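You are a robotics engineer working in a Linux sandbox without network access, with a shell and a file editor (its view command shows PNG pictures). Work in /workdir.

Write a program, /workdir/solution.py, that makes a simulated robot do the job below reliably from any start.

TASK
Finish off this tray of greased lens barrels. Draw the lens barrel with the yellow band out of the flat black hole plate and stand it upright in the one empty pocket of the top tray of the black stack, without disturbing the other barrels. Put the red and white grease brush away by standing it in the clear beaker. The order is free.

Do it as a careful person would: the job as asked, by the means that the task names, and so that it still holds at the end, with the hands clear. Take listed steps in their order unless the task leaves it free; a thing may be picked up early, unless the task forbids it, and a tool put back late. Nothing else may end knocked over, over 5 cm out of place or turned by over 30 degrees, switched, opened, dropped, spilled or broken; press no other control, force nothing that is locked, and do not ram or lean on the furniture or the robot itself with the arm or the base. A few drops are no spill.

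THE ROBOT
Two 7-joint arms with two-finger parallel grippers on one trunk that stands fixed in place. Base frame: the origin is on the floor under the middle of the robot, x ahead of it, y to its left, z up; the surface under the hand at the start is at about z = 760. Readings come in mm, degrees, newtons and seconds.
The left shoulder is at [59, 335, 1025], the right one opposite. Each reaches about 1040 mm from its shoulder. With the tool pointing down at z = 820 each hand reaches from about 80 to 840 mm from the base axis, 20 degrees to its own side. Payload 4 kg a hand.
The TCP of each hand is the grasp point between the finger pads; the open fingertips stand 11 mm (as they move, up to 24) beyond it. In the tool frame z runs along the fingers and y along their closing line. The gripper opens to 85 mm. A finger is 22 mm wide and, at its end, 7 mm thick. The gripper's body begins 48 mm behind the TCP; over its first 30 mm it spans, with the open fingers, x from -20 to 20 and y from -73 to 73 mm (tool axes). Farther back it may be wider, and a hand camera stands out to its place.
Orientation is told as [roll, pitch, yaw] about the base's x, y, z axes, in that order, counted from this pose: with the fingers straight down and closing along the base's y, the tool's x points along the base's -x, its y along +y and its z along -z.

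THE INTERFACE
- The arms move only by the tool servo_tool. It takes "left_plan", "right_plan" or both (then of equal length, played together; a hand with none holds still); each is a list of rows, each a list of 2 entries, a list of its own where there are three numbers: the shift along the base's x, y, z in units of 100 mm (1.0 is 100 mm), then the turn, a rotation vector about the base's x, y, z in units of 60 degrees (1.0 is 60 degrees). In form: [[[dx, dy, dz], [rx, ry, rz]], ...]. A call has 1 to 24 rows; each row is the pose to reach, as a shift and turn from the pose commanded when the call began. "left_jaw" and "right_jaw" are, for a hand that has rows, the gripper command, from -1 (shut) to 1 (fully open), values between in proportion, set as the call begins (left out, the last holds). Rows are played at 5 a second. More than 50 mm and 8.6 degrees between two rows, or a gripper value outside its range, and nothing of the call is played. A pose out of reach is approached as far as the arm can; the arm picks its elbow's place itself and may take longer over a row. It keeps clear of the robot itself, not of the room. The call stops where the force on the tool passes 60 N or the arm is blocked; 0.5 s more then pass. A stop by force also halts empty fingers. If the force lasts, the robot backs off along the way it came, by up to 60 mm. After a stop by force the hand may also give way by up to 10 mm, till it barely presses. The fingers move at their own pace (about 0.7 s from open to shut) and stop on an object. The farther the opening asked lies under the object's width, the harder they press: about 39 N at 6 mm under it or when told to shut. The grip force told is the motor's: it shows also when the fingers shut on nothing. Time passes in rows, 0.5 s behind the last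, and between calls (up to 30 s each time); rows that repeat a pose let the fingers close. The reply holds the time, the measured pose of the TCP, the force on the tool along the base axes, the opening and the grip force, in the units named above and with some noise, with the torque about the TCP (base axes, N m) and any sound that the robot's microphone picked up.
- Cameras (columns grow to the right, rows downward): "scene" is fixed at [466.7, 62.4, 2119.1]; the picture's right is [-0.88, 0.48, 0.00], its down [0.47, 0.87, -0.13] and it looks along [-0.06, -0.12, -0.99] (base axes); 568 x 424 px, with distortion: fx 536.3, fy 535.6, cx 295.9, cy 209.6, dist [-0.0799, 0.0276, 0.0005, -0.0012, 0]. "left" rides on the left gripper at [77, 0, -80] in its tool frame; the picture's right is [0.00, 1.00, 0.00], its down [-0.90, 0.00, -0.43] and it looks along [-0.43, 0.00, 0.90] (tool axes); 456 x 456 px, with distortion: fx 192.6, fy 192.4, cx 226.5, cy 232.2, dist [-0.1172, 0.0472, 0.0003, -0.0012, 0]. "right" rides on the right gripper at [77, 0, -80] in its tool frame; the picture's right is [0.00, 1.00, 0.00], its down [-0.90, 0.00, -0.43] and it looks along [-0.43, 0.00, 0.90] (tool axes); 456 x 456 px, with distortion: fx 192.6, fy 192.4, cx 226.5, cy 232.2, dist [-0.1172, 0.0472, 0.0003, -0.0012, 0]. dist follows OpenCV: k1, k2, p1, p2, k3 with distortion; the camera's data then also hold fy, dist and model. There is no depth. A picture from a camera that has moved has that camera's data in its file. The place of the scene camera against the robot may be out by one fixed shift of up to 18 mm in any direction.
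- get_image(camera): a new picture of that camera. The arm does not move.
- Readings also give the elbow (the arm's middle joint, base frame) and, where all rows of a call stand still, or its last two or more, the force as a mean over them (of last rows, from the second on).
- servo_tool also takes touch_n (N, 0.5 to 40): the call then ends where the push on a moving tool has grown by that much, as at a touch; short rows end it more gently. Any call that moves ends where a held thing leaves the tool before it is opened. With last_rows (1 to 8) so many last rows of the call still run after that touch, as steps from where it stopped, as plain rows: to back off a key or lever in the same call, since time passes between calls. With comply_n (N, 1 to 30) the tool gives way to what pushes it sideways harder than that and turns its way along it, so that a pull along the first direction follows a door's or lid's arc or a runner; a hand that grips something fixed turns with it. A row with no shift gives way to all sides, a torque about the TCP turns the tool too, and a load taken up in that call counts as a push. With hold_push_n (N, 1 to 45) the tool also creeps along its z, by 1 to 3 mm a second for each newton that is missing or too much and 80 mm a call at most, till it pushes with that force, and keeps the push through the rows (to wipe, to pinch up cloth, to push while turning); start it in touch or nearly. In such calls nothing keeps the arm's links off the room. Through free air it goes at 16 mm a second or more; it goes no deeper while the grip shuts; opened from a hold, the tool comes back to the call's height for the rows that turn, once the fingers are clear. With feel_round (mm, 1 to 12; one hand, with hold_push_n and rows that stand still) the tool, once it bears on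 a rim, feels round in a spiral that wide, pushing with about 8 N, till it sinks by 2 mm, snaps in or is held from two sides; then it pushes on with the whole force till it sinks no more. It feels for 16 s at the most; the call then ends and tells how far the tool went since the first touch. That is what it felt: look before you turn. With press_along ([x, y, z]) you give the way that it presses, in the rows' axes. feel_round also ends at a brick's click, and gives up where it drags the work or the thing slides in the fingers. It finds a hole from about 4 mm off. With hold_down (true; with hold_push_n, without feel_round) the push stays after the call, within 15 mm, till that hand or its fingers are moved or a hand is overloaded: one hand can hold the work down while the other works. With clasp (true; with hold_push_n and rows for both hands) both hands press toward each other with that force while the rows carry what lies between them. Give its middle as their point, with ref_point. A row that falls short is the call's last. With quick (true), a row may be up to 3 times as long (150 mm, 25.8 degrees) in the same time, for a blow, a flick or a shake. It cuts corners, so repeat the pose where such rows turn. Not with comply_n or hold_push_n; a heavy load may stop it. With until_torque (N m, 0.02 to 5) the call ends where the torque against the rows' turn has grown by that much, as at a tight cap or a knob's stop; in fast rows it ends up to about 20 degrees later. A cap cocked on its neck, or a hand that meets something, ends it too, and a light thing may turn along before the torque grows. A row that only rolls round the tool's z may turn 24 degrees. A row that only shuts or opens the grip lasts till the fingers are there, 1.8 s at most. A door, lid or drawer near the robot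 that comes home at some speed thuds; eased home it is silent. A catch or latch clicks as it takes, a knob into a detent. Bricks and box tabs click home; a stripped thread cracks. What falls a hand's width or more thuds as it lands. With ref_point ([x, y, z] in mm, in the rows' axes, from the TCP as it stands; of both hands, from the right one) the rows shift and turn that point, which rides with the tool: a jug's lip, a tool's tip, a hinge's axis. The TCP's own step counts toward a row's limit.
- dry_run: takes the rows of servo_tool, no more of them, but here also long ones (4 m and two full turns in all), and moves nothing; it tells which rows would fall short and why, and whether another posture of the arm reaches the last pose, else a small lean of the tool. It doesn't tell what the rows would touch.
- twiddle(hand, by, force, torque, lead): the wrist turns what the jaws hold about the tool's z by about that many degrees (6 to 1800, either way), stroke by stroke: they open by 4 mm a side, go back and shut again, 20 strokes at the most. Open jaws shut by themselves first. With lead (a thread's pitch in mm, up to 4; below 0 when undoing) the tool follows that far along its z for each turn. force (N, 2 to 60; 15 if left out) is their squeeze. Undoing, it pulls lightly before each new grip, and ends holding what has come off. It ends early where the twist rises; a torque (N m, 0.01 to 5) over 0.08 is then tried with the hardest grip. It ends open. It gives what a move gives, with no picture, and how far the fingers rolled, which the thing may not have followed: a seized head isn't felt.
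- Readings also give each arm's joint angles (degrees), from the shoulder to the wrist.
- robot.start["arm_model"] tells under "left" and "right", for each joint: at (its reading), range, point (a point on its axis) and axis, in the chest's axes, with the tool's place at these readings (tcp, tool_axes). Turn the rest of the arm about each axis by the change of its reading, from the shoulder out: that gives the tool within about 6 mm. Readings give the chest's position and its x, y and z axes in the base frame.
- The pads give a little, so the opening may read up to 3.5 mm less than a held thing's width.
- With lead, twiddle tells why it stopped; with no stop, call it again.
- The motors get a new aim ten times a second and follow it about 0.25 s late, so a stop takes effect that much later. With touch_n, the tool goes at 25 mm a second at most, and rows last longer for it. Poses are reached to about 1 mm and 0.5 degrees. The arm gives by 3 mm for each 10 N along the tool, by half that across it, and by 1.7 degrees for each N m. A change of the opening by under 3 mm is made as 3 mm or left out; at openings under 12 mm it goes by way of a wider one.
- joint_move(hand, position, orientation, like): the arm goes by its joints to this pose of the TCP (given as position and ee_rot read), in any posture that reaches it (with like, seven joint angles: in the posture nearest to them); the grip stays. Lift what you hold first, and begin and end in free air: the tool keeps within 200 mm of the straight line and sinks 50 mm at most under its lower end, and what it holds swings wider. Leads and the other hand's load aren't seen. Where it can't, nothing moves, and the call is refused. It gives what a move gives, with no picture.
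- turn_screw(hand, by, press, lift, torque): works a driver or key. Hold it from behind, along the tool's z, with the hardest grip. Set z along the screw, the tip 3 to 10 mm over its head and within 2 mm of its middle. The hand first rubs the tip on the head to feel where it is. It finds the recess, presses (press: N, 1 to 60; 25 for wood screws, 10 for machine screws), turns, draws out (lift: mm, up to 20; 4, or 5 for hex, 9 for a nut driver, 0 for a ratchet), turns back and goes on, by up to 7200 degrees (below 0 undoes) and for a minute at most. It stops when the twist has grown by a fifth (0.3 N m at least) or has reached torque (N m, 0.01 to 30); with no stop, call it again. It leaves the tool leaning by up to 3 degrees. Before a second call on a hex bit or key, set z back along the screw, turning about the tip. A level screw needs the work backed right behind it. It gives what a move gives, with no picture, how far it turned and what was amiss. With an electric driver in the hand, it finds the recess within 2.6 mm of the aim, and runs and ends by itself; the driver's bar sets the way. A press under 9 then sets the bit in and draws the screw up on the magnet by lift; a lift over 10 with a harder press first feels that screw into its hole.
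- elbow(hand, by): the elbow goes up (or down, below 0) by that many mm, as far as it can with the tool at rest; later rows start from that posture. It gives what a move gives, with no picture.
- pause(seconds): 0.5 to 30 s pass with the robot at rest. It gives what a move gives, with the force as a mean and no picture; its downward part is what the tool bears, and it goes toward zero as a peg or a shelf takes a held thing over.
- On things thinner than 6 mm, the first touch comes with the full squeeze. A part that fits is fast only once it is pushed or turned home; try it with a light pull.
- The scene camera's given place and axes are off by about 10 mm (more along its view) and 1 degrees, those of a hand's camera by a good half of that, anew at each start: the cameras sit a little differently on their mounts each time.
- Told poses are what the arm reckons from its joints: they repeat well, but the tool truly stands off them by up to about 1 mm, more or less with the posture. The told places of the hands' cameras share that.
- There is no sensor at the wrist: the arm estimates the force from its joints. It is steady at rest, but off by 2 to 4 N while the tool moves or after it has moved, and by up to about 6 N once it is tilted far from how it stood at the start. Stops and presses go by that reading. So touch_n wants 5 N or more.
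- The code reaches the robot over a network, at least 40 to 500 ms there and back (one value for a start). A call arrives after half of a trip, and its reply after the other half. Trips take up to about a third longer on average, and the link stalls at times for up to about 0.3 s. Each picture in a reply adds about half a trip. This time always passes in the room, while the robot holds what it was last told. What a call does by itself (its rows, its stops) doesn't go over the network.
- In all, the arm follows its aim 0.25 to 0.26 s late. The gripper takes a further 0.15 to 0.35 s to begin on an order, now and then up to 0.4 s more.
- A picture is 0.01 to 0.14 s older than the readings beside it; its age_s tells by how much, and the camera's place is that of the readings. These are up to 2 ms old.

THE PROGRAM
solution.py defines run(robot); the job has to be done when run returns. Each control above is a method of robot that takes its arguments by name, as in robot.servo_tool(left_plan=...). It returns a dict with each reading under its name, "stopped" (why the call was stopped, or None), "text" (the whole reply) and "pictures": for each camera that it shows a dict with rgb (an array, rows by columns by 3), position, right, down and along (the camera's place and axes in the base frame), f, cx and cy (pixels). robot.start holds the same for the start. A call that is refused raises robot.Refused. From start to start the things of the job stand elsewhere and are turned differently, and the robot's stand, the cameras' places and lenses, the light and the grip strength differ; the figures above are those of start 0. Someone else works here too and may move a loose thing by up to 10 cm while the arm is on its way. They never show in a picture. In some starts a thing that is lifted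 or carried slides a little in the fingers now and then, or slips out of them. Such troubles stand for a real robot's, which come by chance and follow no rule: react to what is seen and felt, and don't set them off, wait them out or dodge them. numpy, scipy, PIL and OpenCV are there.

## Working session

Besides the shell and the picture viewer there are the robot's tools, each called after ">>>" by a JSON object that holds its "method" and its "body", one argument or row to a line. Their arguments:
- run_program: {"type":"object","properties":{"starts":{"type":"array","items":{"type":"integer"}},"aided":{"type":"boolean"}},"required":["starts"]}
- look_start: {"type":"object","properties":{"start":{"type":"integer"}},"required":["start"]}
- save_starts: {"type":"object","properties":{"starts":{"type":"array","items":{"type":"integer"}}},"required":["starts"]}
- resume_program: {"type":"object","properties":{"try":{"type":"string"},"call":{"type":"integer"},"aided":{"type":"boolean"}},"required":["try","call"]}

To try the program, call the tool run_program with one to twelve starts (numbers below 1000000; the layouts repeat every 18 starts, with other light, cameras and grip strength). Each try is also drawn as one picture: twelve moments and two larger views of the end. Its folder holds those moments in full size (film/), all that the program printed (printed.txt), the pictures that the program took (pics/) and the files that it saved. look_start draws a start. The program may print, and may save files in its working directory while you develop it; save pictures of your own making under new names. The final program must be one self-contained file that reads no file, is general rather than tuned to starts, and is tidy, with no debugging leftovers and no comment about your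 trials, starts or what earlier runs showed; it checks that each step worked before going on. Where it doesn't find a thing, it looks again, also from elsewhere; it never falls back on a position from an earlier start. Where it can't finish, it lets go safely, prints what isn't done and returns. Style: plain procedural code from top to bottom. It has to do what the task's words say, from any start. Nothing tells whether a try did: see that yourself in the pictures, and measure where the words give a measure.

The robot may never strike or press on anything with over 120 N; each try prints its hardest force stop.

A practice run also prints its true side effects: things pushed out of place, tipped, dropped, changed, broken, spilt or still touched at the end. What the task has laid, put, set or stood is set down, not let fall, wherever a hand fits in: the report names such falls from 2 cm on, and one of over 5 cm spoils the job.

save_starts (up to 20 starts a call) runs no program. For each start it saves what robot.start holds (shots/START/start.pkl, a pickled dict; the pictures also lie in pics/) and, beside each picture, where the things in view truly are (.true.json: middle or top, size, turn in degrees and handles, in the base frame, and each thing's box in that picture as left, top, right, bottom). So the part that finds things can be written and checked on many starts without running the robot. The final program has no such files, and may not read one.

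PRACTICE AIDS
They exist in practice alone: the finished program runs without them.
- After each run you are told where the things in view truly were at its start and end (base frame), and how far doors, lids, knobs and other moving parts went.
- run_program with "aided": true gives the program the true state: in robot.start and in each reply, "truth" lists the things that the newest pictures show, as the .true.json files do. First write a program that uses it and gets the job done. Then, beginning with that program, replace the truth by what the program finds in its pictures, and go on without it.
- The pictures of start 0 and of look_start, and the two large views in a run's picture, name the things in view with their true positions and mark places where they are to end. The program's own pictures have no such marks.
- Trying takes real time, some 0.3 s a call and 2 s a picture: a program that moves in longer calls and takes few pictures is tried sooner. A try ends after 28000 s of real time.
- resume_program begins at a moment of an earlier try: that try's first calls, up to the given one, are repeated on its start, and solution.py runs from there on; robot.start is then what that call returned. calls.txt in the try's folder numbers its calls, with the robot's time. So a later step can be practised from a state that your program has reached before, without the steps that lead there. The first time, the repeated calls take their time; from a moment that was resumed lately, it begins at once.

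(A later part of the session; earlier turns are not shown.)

```bash
cd /workdir && cat p_head.py p_cam.py p_cal.py p_see1.py
```

```text
"""Seat the lens barrel with the yellow band in the top tray, and stand the grease brush in the beaker.

Lengths are in mm and angles in degrees, in the base frame. The left hand moves the barrel, the right one the brush.
"""
from itertools import combinations, islice, product

import cv2
import numpy as np
from scipy.optimize import least_squares
from scipy.spatial.transform import Rotation

UP = np.array([0.0, 0.0, 1.0])
SHOULDER = np.array([59.0, 335.0, 1025.0])
CAMERA_PLACE = np.array([77.0, 0.0, -80.0])
FINGER_ROW = 252

TABLE, MAT, TRAY_TOP = 760.0, 772.0, 872.0
BARREL_HALF, BARREL_RADIUS, BAND_MIDDLE = 18.0, 12.0, 7.0
STACK_BORDER = 33.0
BEAKER_FLOOR, BEAKER_RIM, BEAKER_RADIUS = 764.0, 854.0, 34.5

SAFE_HEIGHT, CARRY_HEIGHT = 980.0, 940.0
ATTEMPTS = 10
def unit(v):
    v = np.asarray(v, float)
    return v / np.maximum(np.linalg.norm(v, axis=-1, keepdims=True), 1e-9)


def heading(degrees):
    a = np.radians(degrees)
    return np.stack([np.cos(a), np.sin(a), np.zeros_like(a)], -1)


def bearing(v):
    return np.degrees(np.arctan2(v[1], v[0]))


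def apart(points, other):
    """How far points are from another one, seen from above."""
    return np.linalg.norm(points[..., :2] - other[:2], axis=-1)


def at_height(point, z):
    return np.array([point[0], point[1], z], float)


def camera(pic, mount=None):
    """A picture with its colour maps and its pose; that of a hand's camera is corrected by its mount (shift, turn)."""
    rows, columns = pic["rgb"].shape[:2]
    rows, mount = (rows, np.zeros(6)) if mount is None else (FINGER_ROW, mount)
    axes = Rotation.from_matrix(np.column_stack([pic["right"], pic["down"], pic["along"]])).as_matrix()
    r, g, b = cv2.split(np.asarray(pic["rgb"], np.float32))
    top = np.maximum(np.maximum(r, g), b)
    yellow = np.clip((g - b - 9 - 4 * np.maximum(g - r, 0)) / (top + 15) / 0.24, 0, 1)
    return {
        "pic": pic,
        "sight": (columns - 2, rows),
        "place": np.array(pic["position"], float) + axes @ mount[:3],
        "axes": axes @ Rotation.from_rotvec(mount[3:], degrees=True).as_matrix(),
        "lens": np.array([[pic["f"], 0, pic["cx"]], [0, pic["fy"], pic["cy"]], [0, 0, 1.0]]),
        "dist": np.array(pic["dist"], float),
        "light": np.log(0.3 * r + 0.45 * g + 0.25 * b + 12),
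        "bright": np.sqrt(0.6 * r + 0.3 * g + 0.1 * b),
        "yellow": yellow,
        "red": np.clip((r - np.maximum(g, b) - 2 * np.maximum(g - b - 5, 0)) / (top + 15), 0, 1),
        "white": np.clip(np.minimum(np.minimum(r, g), b) / 200, 0, 1),
        "glass": np.clip((0.29 - (r - b) / (top + 15)) / 0.11, 0, 1) * np.clip((top - 44) / 18, 0, 1),
        "dark": np.clip(0.92 - top / 100, 0, 1) * (1 - yellow),
    }


def project(cam, points):
    """Pixels of points in the base frame; points out of sight get (-99, -99)."""
    q = ((points - cam["place"]) @ cam["axes"]).astype(np.float32)
    depth = np.maximum(q[..., 2], 1e-3)
    x, y = q[..., 0] / depth, q[..., 1] / depth
    seen = (q[..., 2] > 1) & (x * x + y * y < 3.2)
    r2 = np.minimum(x * x + y * y, 3.2)
    k1, k2, p1, p2, k3 = cam["dist"].tolist()
    (fx, _, cx), (_, fy, cy), _ = cam["lens"].tolist()
    radial = 1 + r2 * (k1 + r2 * (k2 + r2 * k3))
    u = (x * radial + 2 * p1 * x * y + p2 * (r2 + 2 * x * x)) * fx + cx
    v = (y * radial + p1 * (r2 + 2 * y * y) + 2 * p2 * x * y) * fy + cy
    return np.where(seen[..., None], np.stack([u, v], -1), np.float32(-99))


def in_sight(cam, pixels):
    """Whether pixels lie in the picture and, for a hand's camera, clear of the fingers."""
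    return ((pixels > 1) & (pixels < cam["sight"])).all(-1)


def rays(cam, pixels):
    flat = cv2.undistortPointsIter(np.asarray(pixels, float).reshape(-1, 1, 2), cam["lens"], cam["dist"],
                                   None, None, (cv2.TERM_CRITERIA_COUNT, 30, 0)).reshape(-1, 2)
    return unit(np.column_stack([flat, np.ones(len(flat))]) @ cam["axes"].T)


def sample(cam, colour, points):
    """A colour map at points of the base frame, which come as (n, m, 3)."""
    return cv2.remap(cam[colour], project(cam, points), None, cv2.INTER_LINEAR)


def plan_view(cam, colour, centre, half, step):
    """A colour map as seen from straight above on the level of centre; rows run along x."""
    ticks = np.arange(-half, half + step / 2, step)
    points = centre + np.stack(np.meshgrid(ticks, ticks, [0.0], indexing="ij"), -1)[:, :, 0]
    pixels = project(cam, points)
    flat = cv2.remap(cam[colour], pixels, None, cv2.INTER_LINEAR, borderMode=cv2.BORDER_REPLICATE)
    return flat, in_sight(cam, pixels), points


def best_fit(score, start, spread, rounds=10, count=80):
    """The values near start that get the highest score, by a shrinking random search."""
    rng = np.random.default_rng(0)
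    mean, spread = np.array(start, float), np.array(spread, float)
    for _ in range(rounds):
        noise = rng.normal(size=(count // 2, len(mean)))
        tries = mean + np.vstack([noise, -noise]) * spread
        best = tries[np.argsort(-score(tries))[:count // 6]]
        mean, spread = best.mean(0), 0.4 * spread + 0.6 * best.std(0)
    return mean, score(mean[None])[0]
def track_features(cams, centre):
    """Corners on the bench, matched between the plan views of several pictures."""
    half, patch, reach = 260, 12, 22
    flats = []
    for cam in cams:
        flat, seen, points = plan_view(cam, "bright", centre, half, 1.0)
        seen &= unit(cam["place"] - points)[..., 2] > 0.6
        seen = cv2.erode(seen.astype(np.uint8), np.ones((2 * patch + 3,) * 2), borderValue=0)
        flats.append((cv2.GaussianBlur(flat, (0, 0), 1.0), seen))
    tracks = []
    taken = np.ones_like(flats[0][1])
    for i, (flat, seen) in enumerate(flats[:-1]):
        corners = cv2.goodFeaturesToTrack(flat, 120, 0.004, 9, mask=seen & taken, blockSize=7)
        for col, row in ([] if corners is None else corners.reshape(-1, 2).astype(int)):
            model = flat[row - patch:row + patch + 1, col - patch:col + patch + 1]
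            track = [(i, row, col)]
            for j, (other, other_seen) in enumerate(flats):
                top, left = row - patch - reach, col - patch - reach
                if j == i or min(top, left) < 0 or max(top, left) + 2 * (patch + reach) > 2 * half or not other_seen[row, col]:
                    continue
                area = other[top:top + 2 * (patch + reach) + 1, left:left + 2 * (patch + reach) + 1]
                fit = cv2.matchTemplate(area, model, cv2.TM_CCOEFF_NORMED)
                a, b = np.unravel_index(fit.argmax(), fit.shape)
                if fit[a, b] < 0.88 or min(a, b) == 0 or max(a, b) == 2 * reach or not other_seen[row + a - reach, col + b - reach]:
                    continue
                near = fit[a - 1:a + 2, b - 1:b + 2].astype(float)
                cross = (near[2, 2] + near[0, 0] - near[2, 0] - near[0, 2]) / 4
                bend = np.array([[near[2, 1] + near[0, 1] - 2 * near[1, 1], cross], [cross, near[1, 2] + near[1, 0] - 2 * near[1, 1]]])
                if np.linalg.eigvalsh(bend)[1] > -0.004:
                    continue
                step = -np.linalg.solve(bend, [(near[2, 1] - near[0, 1]) / 2, (near[1, 2] - near[1, 0]) / 2])
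                track.append((j, row + a - reach + step[0], col + b - reach + step[1]))
            if len(track) >= 3:
                tracks.append(track)
                for _, r, c in track:
                    cv2.circle(taken, (int(c), int(r)), 6, 0, -1)
    sights = np.zeros((len(tracks), len(cams), 3))
    for k, track in enumerate(tracks):
        for j, row, col in track:
            spot = centre + [row - half, col - half, 0]
            sights[k, j] = unit(spot - cams[j]["place"]) @ cams[j]["axes"]
    return sights


def fit_mount(cams, sights):
    """The mount's error that makes the rays of each feature meet."""
    places = np.array([cam["place"] for cam in cams])
    axes = np.array([cam["axes"] for cam in cams])
    used = np.linalg.norm(sights, axis=2) > 0

    def misses(params, weight):
        turn = Rotation.from_rotvec(params[3:6], degrees=True).as_matrix()
        origin = places + axes @ params[:3] + params[6:].reshape(-1, 3)
        d = np.einsum("jab,kjb->kja", axes @ turn, sights)
        across = (np.eye(3) - d[..., :, None] * d[..., None, :]) * weight[..., None, None]
        point = np.linalg.solve(across.sum(1) + 1e-9 * np.eye(3), np.einsum("kjab,jb->ka", across, origin)[..., None])[..., 0]
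        off = point[:, None] - origin
        depth = (off * d).sum(2, keepdims=True)
        return (off - d * depth) * 280 / np.maximum(depth, 50), point

    spread = np.r_[5.0, 5.0, 7.0, [0.5] * 3, [0.2] * (3 * len(cams))]
    params = np.zeros(len(spread))
    weight = used * 1.0
    for soft in (3.0, 2.0, 1.0, 0.6, 0.4, 0.4):
        miss, point = misses(params, weight)
        level = (point[:, 2] > 750) & (point[:, 2] < 790)
        weight = used * np.where(level, 1.0, 0.01)[:, None] / (1 + (np.linalg.norm(miss, axis=2) / soft) ** 2) ** 2
        root = np.sqrt(weight)[..., None]
        params = least_squares(lambda p: np.r_[(misses(p, weight)[0] * root)[used].ravel() / 0.25, p / spread],
                               params, method="lm", max_nfev=3 * (len(params) + 1)).x
    return params[:6]
def barrel_surface():
    """Even samples of a barrel about its middle, axis z: colour, level, weight, points, normals, area."""
    parts = []
    for colour, level, weight, low, high, radius, count in [
            ("yellow", 0.5, 2.0, 2.0, 12.0, 12.6, 170),
            ("dark", 0.53, 0.8, 12.5, 17.5, 10.7, 60),
            ("dark", 0.43, 1.0, -16.0, 1.0, 10.0, 90),
            ("glass", 0.31, 1.4, 16.3, 16.3, 10.3, 110),
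            ("glass", 0.22, 1.4, -18.0, -18.0, 8.0, 60)]:
        share = (np.arange(count) + 0.5) / count
        out = heading(137.508 * np.arange(count))
        if high > low:
            points, normals, area = radius * out + np.outer(low + share * (high - low), UP), out, 2 * radius * (high - low)
        else:
            points, normals, area = radius * np.sqrt(share)[:, None] * out + high * UP, np.tile(np.sign(high) * UP, (count, 1)), radius ** 2
        parts.append((colour, level, weight, points, normals, area / count / 100))
    return parts


BARREL_SURFACE = barrel_surface()


def barrel_match(cams, centres, axes):
    """For each pose: how well the barrel's parts show their colours, and how much of each is seen."""
    axes = unit(axes)
    side = unit(np.cross(axes, [0.58, 0.57, -0.58]))
    frames = np.stack([side, np.cross(axes, side), axes], 1)
    shown = np.zeros((len(centres), len(BARREL_SURFACE)))
    area = shown + 1e-9
    for cam in cams:
        sight = np.einsum("nab,nb->na", frames, unit(cam["place"] - centres))
        for i, (colour, _, _, points, normals, patch) in enumerate(BARREL_SURFACE):
            facing = np.maximum(sight @ normals.T, 0) * patch
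            shown[:, i] += (facing * sample(cam, colour, centres[:, None] + points @ frames)).sum(1)
            area[:, i] += facing.sum(1)
    return shown / area, area / len(cams)


def barrel_score(cams, centres, axes):
    shown, area = barrel_match(cams, centres, axes)
    level, weight = np.array([part[1:3] for part in BARREL_SURFACE]).T
    return ((shown - level) * weight * area).sum(1)


def blobs(mask):
    """The pixels of each patch of a mask, above the fingers."""
    count, labels = cv2.connectedComponents(mask[:FINGER_ROW + 10].astype(np.uint8))
    found = [np.argwhere(labels == i)[:, ::-1].astype(float) for i in range(1, count)]
    return [pixels for pixels in found if len(pixels) >= 6]


def meet(cam_a, rays_a, cam_b, rays_b):
    """Where pairs of rays come nearest to each other, and by how much they miss."""
    gap, cos = cam_b["place"] - cam_a["place"], (rays_a * rays_b).sum(-1)
    on_a, on_b = rays_a @ gap, rays_b @ gap
    sin2 = np.maximum(1 - cos ** 2, 1e-4)
    a = cam_a["place"] + rays_a * ((on_a - cos * on_b) / sin2)[..., None]
    b = cam_b["place"] + rays_b * ((cos * on_a - on_b) / sin2)[..., None]
    return (a + b) / 2, np.linalg.norm(a - b, axis=-1)


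def band_sights(cams):
    """Sets of pictures that agree on a small yellow patch beside something dark, each with its ray to the patch."""
    sights = []
    for cam in cams:
        beside_dark = cv2.dilate(cam["dark"], np.ones((7, 7))) > 0.15
        for pixels in blobs(cv2.blur(cam["yellow"], (2, 2)) > 0.5):
            if np.ptp(pixels, axis=0).max() < 48 and beside_dark[tuple(pixels.T[::-1].astype(int))].mean() > 0.4:
                sights.append((cam, rays(cam, pixels.mean(0))[0]))
    groups = set()
    for one, other in combinations(sights, 2):
        spot, miss = meet(*one, *other)
        if miss < 14 and one[1] @ other[1] < 0.98 and TABLE - 30 < spot[2] < TRAY_TOP + 55:
            groups.add(tuple(i for i, (cam, ray) in enumerate(sights) if np.linalg.norm(np.cross(spot - cam["place"], ray)) < 18))
    return [zip(*[sights[i] for i in group]) for group in sorted(groups)]


def barrel_middles(cams, band_rays, axes):
    """For each axis, where the barrel is if the rays hit the near side of its band."""
    across = [np.eye(3) - np.outer(ray, ray) for ray in band_rays]
    aims = [(cam["place"] + 10 * unit(ray - (axes @ ray)[:, None] * axes)) @ plane for cam, ray, plane in zip(cams, band_rays, across)]
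    return sum(aims) @ np.linalg.pinv(sum(across)) - BAND_MIDDLE * axes


def shows_barrel(cams, centre, axis):
    band, collar, body, _, _ = barrel_match(cams, centre[None], axis[None])[0][0]
    lowest = centre[2] - BARREL_HALF * abs(axis[2]) - BARREL_RADIUS * np.hypot(*axis[:2])
    return band > 0.3 and collar + body > 0.2 and lowest > TABLE - 8


def fit_barrel(cams, centre, axis, shift, turn):
    """The pose near the given one that suits the pictures best: middle, axis, score."""
    best, score = best_fit(lambda q: barrel_score(cams, q[:, :3] - BAND_MIDDLE * unit(q[:, 3:]), q[:, 3:]),
                           np.r_[centre + BAND_MIDDLE * axis, axis], np.r_[np.ones(3) * shift, np.ones(3) * turn], 12)
    return best[:3] - BAND_MIDDLE * unit(best[3:]), unit(best[3:]), score


def is_standing(axis):
    return abs(axis[2]) > 0.82


def find_barrel(cams):
    """The banded barrel's middle and its axis toward the lens, however it stands or lies; None if not seen."""
    axes = np.vstack([UP, -UP, heading(np.arange(0, 360, 30))])
    found = []
    for seeing, band_rays in band_sights(cams):
        centres = barrel_middles(seeing, band_rays, axes)
        for k in {0, 1, *np.argsort(-barrel_score(seeing, centres, axes))[:3]}:
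            centre, axis, score = fit_barrel(seeing, centres[k], axes[k], 3.5, 0.2)
            if score > 0.35 and shows_barrel(seeing, centre, axis):
                found.append((score * len(seeing), centre, axis, seeing))
    if not found:
        return None
    _, centre, axis, seeing = max(found, key=lambda f: f[0])
    centre, axis, _ = fit_barrel(seeing, centre, axis, 2.5, 0.1)
    if is_standing(axis):
        return fit_barrel(seeing, centre, UP * np.sign(axis[2]), 1.5, 0)[0], axis
    if abs(axis[2]) < 0.2:
        return fit_barrel(seeing, centre, unit(axis * [1, 1, 0]), 1.5, np.array([0.08, 0.08, 0]))[:2]
    return centre, axis
```

```bash
cd /workdir && cat p_see2.py p_see3.py
```

```text
# Level rings to look for: height, colour map, radius, kind and the contrast that counts as faint.
MAT_LENS = (MAT + 35, "glass", 11.4, "light disc", 0.015)
TRAY_LENS = (TRAY_TOP + 17, "light", 11.3, "light disc", 0.03)
POCKET = (TRAY_TOP, "light", 13.7, "dark disc", 0.015)
RIM = (BEAKER_RIM, "light", BEAKER_RADIUS, "dark line", 0.004)


def ring_votes(cams, ring, centre, half, step):
    """How well the pictures show a level ring about each point of a square, and those points."""
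    level, colour, radius, kind, faint = ring
    edge = int(radius / step) + 3
    x, y = np.mgrid[-edge:edge + 1, -edge:edge + 1] * step
    line = np.maximum(1 - np.abs(np.hypot(x, y) - radius) / step, 0)
    line /= line.sum()
    angle = np.arctan2(y, x) * (2 if kind == "dark line" else 1)
    votes = count = 0
    for cam in cams:
        flat, seen, points = plan_view(cam, colour, at_height(centre, level), (int(half / step) + edge) * step, step)
        a, b = np.gradient(cv2.GaussianBlur(flat, (0, 0), 1.2 / step), step)
        if kind == "dark line":
            (xx, xy), yy = np.gradient(a, step), np.gradient(b, step, axis=1)
            a, b = (xx - yy) * (xx + yy > 0), 2 * xy * (xx + yy > 0)
        weight = seen * (-1 if kind == "light disc" else 1) / (np.hypot(a, b) + faint)
        votes = votes + cv2.filter2D(a * weight, -1, line * np.cos(angle)) + cv2.filter2D(b * weight, -1, line * np.sin(angle))
        count = count + cv2.filter2D(seen * 1.0, -1, line)
    inner = np.s_[edge:-edge, edge:-edge]
    return votes[inner] / np.maximum(count[inner], 0.85 * min(len(cams), 2)), points[inner]


def find_rings(cams, ring, least, half=360):
    """The middles of all such rings below the cameras, the clearest first."""
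    votes, points = ring_votes(cams, ring, np.mean([cam["place"] for cam in cams], 0), half, 1.25)
    peaks = (votes >= cv2.dilate(votes, np.ones((19, 19)))) & (votes > least)
    return points[peaks][np.argsort(-votes[peaks])]


def measure_ring(cams, ring, near):
    """The exact middle of the ring near a point, and how clear it is."""
    votes, points = ring_votes(cams, ring, near, 6.0, 0.4)
    weight = np.maximum(votes - votes.max() + 0.08, 0)
    return (points * weight[..., None]).sum((0, 1)) / weight.sum(), votes.max()


def find_tray(cams):
    """The empty pocket and the lens tops of the barrels round it; None if not seen."""
    tops = find_rings(cams, TRAY_LENS, 0.5)
    for pocket in find_rings(cams, POCKET, 0.68):
        away = apart(tops, pocket)
        if (away < 100).sum() >= 4 and away.min() > 35:
            return {"pocket": measure_ring(cams, POCKET, pocket)[0], "tops": tops[away < 280]}
    return None


def find_beaker(cams):
    """The middle of the beaker's rim; None if not seen."""
    rims = find_rings(cams, RIM, 0.4)
    return measure_ring(cams, RIM, rims[0])[0] if len(rims) else None


def bare_mat(cams, near):
    """Points of the mat where nothing stands, and how much room there is round each."""
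    plans = [plan_view(cam, "red", at_height(near, MAT), 560, 4.0) for cam in cams]
    bare = np.any([(flat > 0.2) & seen for flat, seen, _ in plans], 0)
    room = 4.0 * cv2.distanceTransform(np.pad(bare, 1).astype(np.uint8), cv2.DIST_L2, 5)[1:-1:4, 1:-1:4]
    return plans[0][2][::4, ::4][room > 14], room[room > 14]


def bare_spots(cams, near, shoulder):
    """Places within easy reach to set a barrel down on the mat; roomy and near ones first."""
    spots, room = bare_mat(cams, near)
    order = np.argsort(apart(spots, near) - 8 * np.minimum(room, 56))
    good = (room > 32) & (apart(spots, shoulder) < 620)
    return spots[order[good[order]]]
# Stretches of the brush from its handle's tip: colour map, from, to, weight on the brush, weight beside it.
BRUSH_STRIPES = [("red", 2, 8, 1.5, -1.5), ("red", 11, 91, -0.3, 0.0), ("white", 11, 91, 0.28, -0.1),
                 ("red", 94, 148, 1.0, -1.0), ("red", 86, 92, -1.0, 0.0), ("red", 150, 158, -1.0, 0.0),
                 ("yellow", 193, 209, 1.0, -1.0), ("yellow", 184, 191, -0.6, 0.0)]
BRUSH_LENGTH, RED_MIDDLE = 210.0, 122.0


def brush_match(cams, middles, axes):
    """For each pose: the colour of each stretch on the brush and beside it."""
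    axes = unit(axes)
    shown = np.zeros((2, len(middles), len(BRUSH_STRIPES)))
    for cam in cams:
        side = unit(np.cross(axes, cam["place"] - middles))
        for i, (colour, first, last, _, _) in enumerate(BRUSH_STRIPES):
            line = middles[:, None] + np.linspace(first, last, 12)[:, None] * axes[:, None] - RED_MIDDLE * axes[:, None]
            across = [sample(cam, colour, line + off * side[:, None]).mean(1) for off in (-2, 0, 2, -7, 7)]
            shown[:, :, i] += np.mean(across[:3], 0), np.mean(across[3:], 0)
    return shown / len(cams)


def brush_score(cams, middles, axes):
    first, last, on, beside = np.array([stripe[1:] for stripe in BRUSH_STRIPES]).T
    shown = brush_match(cams, middles, axes)
    return (shown[0] * on + shown[1] * beside) @ (last - first + 8) / 100


def shows_brush(cam, middle, axis):
    on, beside = brush_match([cam], middle[None], axis[None])[:, 0]
    return on[3] > 0.2 and on[3] - beside[3] > 0.06 and on[1] < 0.6 * on[3] and (on[2] > 0.4 or on[6] > 0.4)


def fit_brush(cams, middle, axis, shift, turn):
    """The pose near the given one that suits the pictures best: middle of the red part, axis, score."""
    best, score = best_fit(lambda q: brush_score(cams, q[:, :3], q[:, 3:]),
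                           np.r_[middle, axis], np.r_[np.ones(3) * shift, np.ones(3) * turn], 12)
    return best[:3], unit(best[3:]), score


def brush_foot(brush):
    """The tip of the handle."""
    return brush[0] - RED_MIDDLE * brush[1]


def red_streaks(cam):
    """The rays to both ends of each thin red streak in the picture."""
    ridge = cv2.morphologyEx(cv2.GaussianBlur(cam["red"], (0, 0), 0.7), cv2.MORPH_TOPHAT, np.ones((13, 13)))
    streaks = []
    for pixels in blobs((ridge > 0.07) & (ridge > 0.45 * cv2.dilate(ridge, np.ones((7, 7)))) & (cam["red"] > 0.22)):
        mean = pixels.mean(0)
        _, spread, ways = np.linalg.svd(pixels - mean, full_matrices=False)
        reach = (pixels - mean) @ ways[0]
        if spread[0] > 2.5 * spread[1] and np.ptp(reach) > 10:
            streaks.append(rays(cam, mean + np.outer([reach.min(), reach.max()], ways[0])))
    return streaks


def brush_guesses(cams):
    """Poses that the brush's red part may have: where two pictures' streaks meet, or level on the bench below that."""
    guesses = []
    for (cam_a, streaks_a), (cam_b, streaks_b) in combinations([(cam, red_streaks(cam)) for cam in cams], 2):
        for rays_a, rays_b, order in product(streaks_a, streaks_b, (1, -1)):
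            met, miss = meet(cam_a, rays_a, cam_b, rays_b[::order])
            level = cam_a["place"] + rays_a * (MAT - cam_a["place"][2]) / rays_a[:, 2:]
            if miss.max() < 7 and TABLE - 15 < met[:, 2].mean() < 950:
                guesses += [np.r_[ends.mean(0), way * unit(ends[1] - ends[0])] for ends in (met, level) for way in (1, -1)
                            if 40 < np.linalg.norm(ends[1] - ends[0]) < 72]
    return np.array(guesses)


def find_brush(cams):
    """The middle of the brush's red part and its axis toward the bristles, however it lies or leans; None if not seen."""
    guesses = brush_guesses(cams)
    if not len(guesses):
        return None
    found = []
    for guess in guesses[np.argsort(-brush_score(cams, guesses[:, :3], guesses[:, 3:]))[:8]]:
        middle, axis, score = fit_brush(cams, guess[:3], guess[3:], 2.5, 0.06)
        lowest = brush_foot((middle, axis))[2] + min(BRUSH_LENGTH * axis[2], 0)
        if lowest > TABLE - 12 and sum(shows_brush(cam, middle, axis) for cam in cams) >= 2:
            found.append((score, middle, axis))
    return max(found, key=lambda f: f[0])[1:] if found else None
```

```bash
cd /workdir && cat p_move.py p_job1.py
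```

```text
# ---------------------------------------------------------------- Moving and looking

# Views as (turn away from the arm's reach, pitch, distance, aim to the side).
NEAR_VIEWS = [(55, -18, 270, 0), (100, -18, 270, 0), (130, 30, 280, 0), (165, -15, 270, 0)]
FAR_VIEWS = [(130, 38, 290, 0), (180, 26, 270, 0), (230, 38, 290, 0)]
CALIBRATION_VIEWS = [(50, 0, 370, 0), (50, 0, 290, 0.4), (50, 0, 290, -0.4), (50, -25, 300, 0),
                     (100, -25, 300, 0), (110, 22, 290, 0), (165, 0, 300, 0.25), (165, -15, 300, -0.25)]
HOME_JOINTS = [-10, 12, 0, 88, 0, 80, 140]
WORK_SPOTS = {"left": np.array([530, 30, 768.0]), "right": np.array([530, -90, 768.0])}
BENCH_SPOTS = [np.array([x, y, MAT]) for x in (450, 760) for y in (-420, -170, 80, 330)]


def attitude(yaw, pitch, roll=0.0):
    """The tool's axes. The camera is on the side opposite to the yaw; a positive pitch lifts that side."""
    return Rotation.from_euler("xyz", [roll, pitch, yaw], degrees=True).as_matrix() * [-1, 1, -1]


def pose(tcp, yaw, pitch):
    return np.r_[tcp, yaw, pitch, 0.0]


def raised(start, by):
    return start + [0, 0, by, 0, 0, 0]


def raised_to(start, z):
    return raised(start, max(z - start[2], 0))


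def hand_for(place, held, yaw, pitch):
    """The hand's pose that brings a point of the tool frame to this place."""
    return pose(place - attitude(yaw, pitch) @ held, yaw, pitch)


def backed(start, by):
    return hand_for(start[:3], np.array([0, 0, by]), *start[3:5])


def note(arm, reply, yaw):
    """Keep a reply's readings of this arm. Its yaw counts on past a half turn, nearest to the given one."""
    roll, pitch, told = reply[arm["hand"] + "_ee_rot"]
    arm["pose"] = np.r_[reply[arm["hand"] + "_position"], yaw + (told - yaw + 180) % 360 - 180, pitch, roll]
    arm["gap"] = reply[arm["hand"] + "_finger_gap"]
    arm["holds"] = arm["gap"] > 4 and reply[arm["hand"] + "_grasp_force"] > 5


def new_arm(robot, hand):
    side = 1 if hand == "left" else -1
    arm = {"robot": robot, "hand": hand, "side": side, "shoulder": SHOULDER * [1, side, 1], "mount": np.zeros(6)}
    note(arm, robot.start, 0)
    return arm


def route(start, poses, step, turn):
    """Poses from start through the given ones, less than step (mm) and turn (degrees) apart."""
    way = [start]
    for goal in poses:
        change = goal - way[-1]
        count = int(max(np.linalg.norm(change[:3]) / step, np.linalg.norm(change[3:]) / turn)) + 1
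        way += list(way[-1] + np.outer(np.arange(1, count + 1) / count, change))
    return way[1:]


def plan(arm, way):
    """The rows for these poses, as the argument that the robot takes."""
    rows, turn = [], np.zeros(3)
    for goal in way:
        short = Rotation.from_matrix(attitude(*goal[3:]) @ attitude(*arm["pose"][3:]).T).as_rotvec(degrees=True)
        turn = min(short, short - 360 * unit(short), key=lambda v: np.linalg.norm(v - turn))
        rows.append([((goal - arm["pose"])[:3] / 100).tolist(), (turn / 60).tolist()])
    return {arm["hand"] + "_plan": rows}


def is_at(arm, goal):
    return np.abs(arm["pose"] - goal).max() < 3


def move(arm, *poses, step=45.0, gap=None, **options):
    """Go through the poses; whether the hand got there without a stop."""
    if gap is not None:
        options[arm["hand"] + "_jaw"] = gap / 42.5 - 1
    while poses:
        way = route(arm["pose"], poses, step, 7.8)
        part, poses = way[:21], way[21:]
        reply = arm["robot"].servo_tool(**plan(arm, part + part[-1:]), **options)
        note(arm, reply, part[-1][3])
        if reply["stopped"] or not is_at(arm, part[-1]):
            return False
    return True


def stay(arm, **options):
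    """A call whose row stands still."""
    reply = arm["robot"].servo_tool(**plan(arm, [arm["pose"]]), **options)
    note(arm, reply, arm["pose"][3])


def set_gap(arm, gap):
    stay(arm, **{arm["hand"] + "_jaw": gap / 42.5 - 1})


def let_go(arm):
    """If the fingers still hold something, lower it until it rests and open them."""
    if arm["holds"]:
        move(arm, raised(arm["pose"], TABLE - arm["pose"][2]), step=4, touch_n=6)
        set_gap(arm, min(arm["gap"] + 12, 85))


def can_reach(arm, *poses):
    way = route(arm["pose"], poses, 400, 50)
    try:
        return "every row is in reach" in arm["robot"].dry_run(**plan(arm, way))["text"]
    except arm["robot"].Refused:
        return False


def over_the_top(start, goal, height=SAFE_HEIGHT):
    """The way from one pose to another: straight up, across above the things, straight down."""
    return [raised_to(end, height) for end in (start, goal) if end[2] < height - 2] + [goal]


def travel(arm, goal, gap=None):
    return move(arm, *over_the_top(arm["pose"], goal), gap=gap)


def park(arm):
    """Rise and go to the arm's own side, into a posture with the elbow up and the wrist unwound."""
    home = pose([450, 400 * arm["side"], 1100], 50 * arm["side"], 0)
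    if is_at(arm, home):
        return
    if arm["pose"][2] < 1030:
        move(arm, raised_to(arm["pose"], 1040))
    try:
        reply = arm["robot"].joint_move(hand=arm["hand"], position=home[:3].tolist(),
                                        orientation=[0, 0, home[3]], like=HOME_JOINTS)
        note(arm, reply, home[3])
    except arm["robot"].Refused:
        move(arm, home)


def look(arm):
    return camera(arm["robot"].get_image(camera=arm["hand"])["pictures"][arm["hand"]], arm["mount"])


def view_pose(arm, spot, turn, pitch, distance, aside):
    """A pose above the things from which the camera sees the spot clear of the fingers."""
    yaw = bearing(spot - arm["shoulder"]) + arm["side"] * turn
    tcp = spot - attitude(yaw, pitch) @ (CAMERA_PLACE + distance * unit([-0.22, aside, 1]))
    return raised_to(pose(tcp, yaw, pitch), SAFE_HEIGHT)


def look_round(arm, spot, views=None):
    if views is None:
        views = NEAR_VIEWS if apart(spot, arm["shoulder"]) < 640 else FAR_VIEWS
    poses = [view_pose(arm, spot, *view) for view in views]
    if abs(poses[-1][3] - arm["pose"][3]) < abs(poses[0][3] - arm["pose"][3]):
        poses.reverse()
    cams = []
    for goal in poses:
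        travel(arm, goal)
        cams.append(look(arm))
    return cams


def calibrate(arm, spot):
    """Find how the hand's camera sits on its mount; gives the pictures taken for it."""
    cams = look_round(arm, spot, CALIBRATION_VIEWS)
    arm["mount"] = fit_mount(cams, track_features(cams, spot))
    return [camera(cam["pic"], arm["mount"]) for cam in cams]


def search(arm, find, near, cams=None):
    """What find makes of the pictures at hand, else of new ones: round near, then all over the arm's side."""
    spots = sorted((s for s in BENCH_SPOTS if arm["side"] * s[1] > -200), key=lambda s: apart(s, near))
    for spot in [near] * (2 if cams else 1) + spots:
        cams = cams or look_round(arm, spot)
        found = find(cams)
        if found is not None:
            return found, cams
        cams = None
    return None, None
# ---------------------------------------------------------------- Room for the hand

MAP_CELLS, MAP_CELL = 1200, 2.0
OPENING = 40.0

# The hand at that opening as boxes in the tool frame: x from, x to, half width, z from, z to.
HAND_BOXES = [(-11, 11, 29, -14, 24), (-20, 20, 45, -28, -14), (-20, 20, 58, -42, -28), (-20, 20, 70, -100, -42),
              (-42, 42, 42, -240, -100), (-58, -30, 25, -125, -85), (20, 98, 16, -120, -80)]
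HAND_POINTS = np.array([point for x0, x1, half, z0, z1 in HAND_BOXES for point in product(
    *[np.linspace(a, b, int((b - a) / 12) + 2) for a, b in [(x0, x1), (-half, half), (z0, z1)]])])


def map_cells(points):
    return np.clip(np.round(points[..., :2] / MAP_CELL) + MAP_CELLS // 2, 0, MAP_CELLS - 1).astype(np.int32)


def height_map(tops, radius, tray=None):
    """How high things stand, seen from above and with a margin: round ones with these tops, and the stack."""
    heights = np.zeros((MAP_CELLS, MAP_CELLS), np.float32)
    if tray:
        middle, size, angle = cv2.minAreaRect(map_cells(np.vstack([tray["tops"], tray["pocket"]])))
        corners = cv2.boxPoints((middle, np.add(size, 2 * STACK_BORDER / MAP_CELL), angle))
        cv2.fillConvexPoly(heights, corners.round().astype(np.int32), TRAY_TOP - 3)
        tops = np.vstack([tops, tray["tops"]])
    for top in sorted(tops, key=lambda top: top[2]):
        cv2.circle(heights, map_cells(top).tolist(), int((radius + 4) / MAP_CELL), top[2] + 4, -1)
    return heights.T


def is_clear(heights, hand, opening=OPENING):
    wider = np.sign(HAND_POINTS) * [0, (opening - OPENING) / 2, 0]
    points = hand[:3] + (HAND_POINTS + wider) @ attitude(*hand[3:]).T
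    return (points[:, 2] > heights[tuple(map_cells(points).T)]).all()


# ---------------------------------------------------------------- The barrel

BARREL_LIFT = 42.0
POCKET_SHIFTS = np.vstack([np.zeros(3), 2.2 * heading([45, 225, 135, 315]), 3.6 * heading([0, 180, 90, 270])])


def barrel_in_fingers(upright, past):
    """Where the barrel's middle belongs in the tool frame, given the hand's pitch at which it would stand upright.

    20 mm of its far end stay free, and the pads reach this far past its axis.
    """
    sin, cos = np.sin(np.radians(upright)), np.cos(np.radians(upright))
    way, sin, cos = -np.sign(sin * cos), abs(sin), abs(cos)
    return (np.array([way * sin, 0, cos]) * (11 * sin + 24 * cos + 2)
            + np.array([-way * cos, 0, sin]) * (11 * cos + 24 * sin - past))


def side_grips(centre, seen_axis):
    """Grips across the barrel, each with where it can bring it and a cost that is low for the most useful.

    A barrel that has fallen over is turned upright in steps by way of the mat. Lean is how it is set down there
    (0 upright, 90 lying, 180 on its lens); None stands for the pocket. The fingers close along a standing
    barrel's tilt, which squares it.
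    """
    standing = is_standing(seen_axis)
    axis = UP * np.sign(seen_axis[2]) if standing else seen_axis
    yaws = np.arange(15, 300, 15) if standing else (bearing(axis) + np.array([30, 210])) % 360 - 30
    for yaw, pitch, past in product(yaws, [0, *range(-45, 66, 10)], (10.5, 5.0)):
        x, _, z = axis @ attitude(yaw, pitch)
        upright = np.degrees(np.arctan2(x, -z))
        held = barrel_in_fingers(upright, past)
        tilt_left = max(abs(seen_axis @ heading(yaw)) - 0.25, 0) * standing
        for rank, lean in [(0, None), (1, 0), (2, 90), (2, -90), (3, 180)]:
            last = (upright - (lean or 0) + 180) % 360 - 180
            if abs(last) < 36 or (lean is not None and -46 < last < 66):
                effort = abs(yaw - 45) / 10 + ((pitch - 10 * (rank > 0)) ** 2 + (last - 10 * (rank > 0)) ** 2) / 40
                yield {"cost": 1000 * rank + 400 * tilt_left - 6 * past + effort, "take": hand_for(centre, held, yaw, pitch),
                       "axis": axis, "held": held, "opening": OPENING, "lean": lean, "pitch": last}


def clearing_grips(centre, seen_axis):
    """Wide grips that take a barrel however it lies against a wall, good only for setting it down in the open."""
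    depth, lean = (25, 0) if is_standing(seen_axis) else (19, 90)
    for yaw, pitch, aside in product(np.arange(-15, 300, 7.5), (-5, -15, -25), (0, 3.5, 6.5, 9.5)):
        held, askew = np.array([-aside, 0, depth]), abs(seen_axis @ heading(yaw + 90))
        yield {"cost": 4000 + 6 * aside - pitch + 60 * askew, "take": hand_for(centre, held, yaw, pitch),
               "axis": seen_axis, "held": held, "opening": OPENING + min(30 * askew, 16), "lean": lean, "pitch": pitch}


def way_across(start, goal, height):
    """The way to carry the barrel: back along the fingers, across at this height and down to just over the goal."""
    back = backed(start, BARREL_LIFT - 4)
    return [back, *over_the_top(back, raised(goal, BARREL_LIFT), height)]


def setting_pose(grip):
    return hand_for(grip["place"], grip["held"], grip["yaw"], grip["pitch"])


def plan_setting(arm, grip, places, heights, way_in):
    """The grip with the first place and yaw that give room and reach, and a height to carry at; None if there is none."""
    start = way_in[-1]
    yaws = sorted(range(30, 151, 15), key=lambda yaw: abs(yaw - (start[3] if grip["lean"] is None else 90)))
    pitches = [grip["pitch"]] + {None: [], 0: [0]}.get(grip["lean"], [-35, 55])
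    free = (dict(grip, place=place, yaw=yaw) for place, yaw in product(places, yaws)
            if all(is_clear(heights, hand_for(place, grip["held"], yaw, pitch)) for pitch in pitches))
    for setting in islice(free, 8):
        goal = setting_pose(setting)
        height = min(max(start[2], goal[2]) + BARREL_LIFT, CARRY_HEIGHT)
        if not all(is_clear(heights, hand) for hand in route(start, way_across(start, goal, height), 15, 8)):
            height = CARRY_HEIGHT
        if can_reach(arm, *way_in, *way_across(start, goal, height), goal, raised_to(backed(goal, BARREL_LIFT), SAFE_HEIGHT)):
            return dict(setting, height=height)
    return None


def plan_barrel(arm, centre, axis, pocket, spots, heights):
    """The best grip for which both the taking and the setting down work out; None if there is none."""
    grips = sorted([*side_grips(centre, axis), *clearing_grips(centre, axis)], key=lambda grip: grip["cost"])
    free = (grip for grip in grips if all(is_clear(heights, backed(grip["take"], by), grip["opening"]) for by in (0, BARREL_LIFT)))
    for grip in islice(free, 120):
        way_in = [*over_the_top(arm["pose"], backed(grip["take"], BARREL_LIFT)), grip["take"]]
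        if can_reach(arm, *way_in):
            places = [pocket] if grip["lean"] is None else spots + UP * (BARREL_HALF if grip["lean"] in (0, 180) else BARREL_RADIUS)
            setting = plan_setting(arm, grip, places, heights, way_in)
            if setting:
                return setting
    return None


def take_barrel(arm, centre, grip):
    """Look at the barrel from close by and close the fingers on it; whether it is held."""
    if not travel(arm, backed(grip["take"], BARREL_LIFT), gap=grip["opening"]):
        return False
    cam = look(arm)
    seen = fit_barrel([cam], centre, grip["axis"], np.array([2, 2, 0]), 0)[0]
    if not shows_barrel([cam], seen, grip["axis"]) or np.linalg.norm(seen - centre) > 6:
        return False
    take = hand_for(seen, grip["held"], *grip["take"][3:5])
    move(arm, backed(take, 30), take, step=4, touch_n=8)
    if np.abs(arm["pose"] - take).max() > 5:
        return False
    set_gap(arm, 0)
    return arm["holds"] and 18 < arm["gap"] < grip["opening"] - 11


def bring_barrel(arm, grip):
    """Carry the barrel to just over its place; whether it is there and still held."""
    return move(arm, *way_across(arm["pose"], setting_pose(grip), grip["height"])) and arm["holds"]


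def lower_barrel(arm, grip):
    """Set the barrel down by touch; if it lands on the pocket's rim, lift it and try beside that. Whether it is down."""
    for shift in POCKET_SHIFTS[:None if grip["lean"] is None else 1]:
        goal = setting_pose(dict(grip, place=grip["place"] + shift))
        move(arm, raised_to(arm["pose"], goal[2] + 21), raised(goal, 21), raised(goal, -2.5), step=4, touch_n=6)
        if not arm["holds"]:
            return False
        if arm["pose"][2] - goal[2] < 7:
            set_gap(arm, arm["gap"] + 10)
            move(arm, backed(arm["pose"], BARREL_LIFT))
            return True
    return False


def carry_barrel(arm, grip, spots, heights):
    """Take the held barrel to its place, or if it won't go into the pocket, to the mat; whether it got to its place."""
    if grip["lean"] is not None:
        return bring_barrel(arm, grip) and lower_barrel(arm, grip)
    if bring_barrel(arm, grip) and measure_ring([look(arm)], POCKET, grip["place"])[1] > 0.4 and lower_barrel(arm, grip):
        return True
    aside = arm["holds"] and plan_setting(arm, dict(grip, lean=0), spots + UP * BARREL_HALF, heights, [arm["pose"]])
    if aside and bring_barrel(arm, aside):
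        lower_barrel(arm, aside)
    return False


def seat_barrel(arm):
    """Get the banded barrel into the empty pocket; gives what went wrong, or None."""
    near, tray = WORK_SPOTS["left"], None
    cams = calibrate(arm, near)
    others, mat = find_rings(cams, MAT_LENS, 0.55), bare_mat(cams, near)[0]
    tray_spot = at_height(np.percentile(mat, [2, 98], axis=0).mean(0) if len(mat) else near, TRAY_TOP)
    for attempts_left in range(ATTEMPTS, -1, -1):
        barrel, cams = search(arm, find_barrel, near, cams)
        if barrel is None:
            return "it was not found"
        centre, axis = barrel
        from_pocket = apart(centre, tray["pocket"]) if tray else np.inf
        if from_pocket < 20 and axis[2] > 0.85 and centre[2] < TRAY_TOP + 4:
            return None
        if not attempts_left:
            return "every attempt failed"
        if from_pocket > 40:
            tray = search(arm, find_tray, tray_spot)[0]
        if tray is None:
            return "the empty pocket was not found"
        tray_spot = tray["tops"].mean(0)
        others = np.vstack([others, find_rings(cams, MAT_LENS, 0.55)])
        others = others[apart(others, centre) > 18]
        spots, heights = bare_spots(cams, centre, arm["shoulder"]), height_map(others, BARREL_RADIUS, tray)
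        grip = plan_barrel(arm, centre, axis, tray["pocket"], spots, heights)
        if grip is None:
            return "the hand has no room to take it"
        near, cams = centre, None
        if take_barrel(arm, centre, grip):
            near = grip["place"] if carry_barrel(arm, grip, spots, heights) else at_height(arm["pose"], MAT)
        let_go(arm)
```

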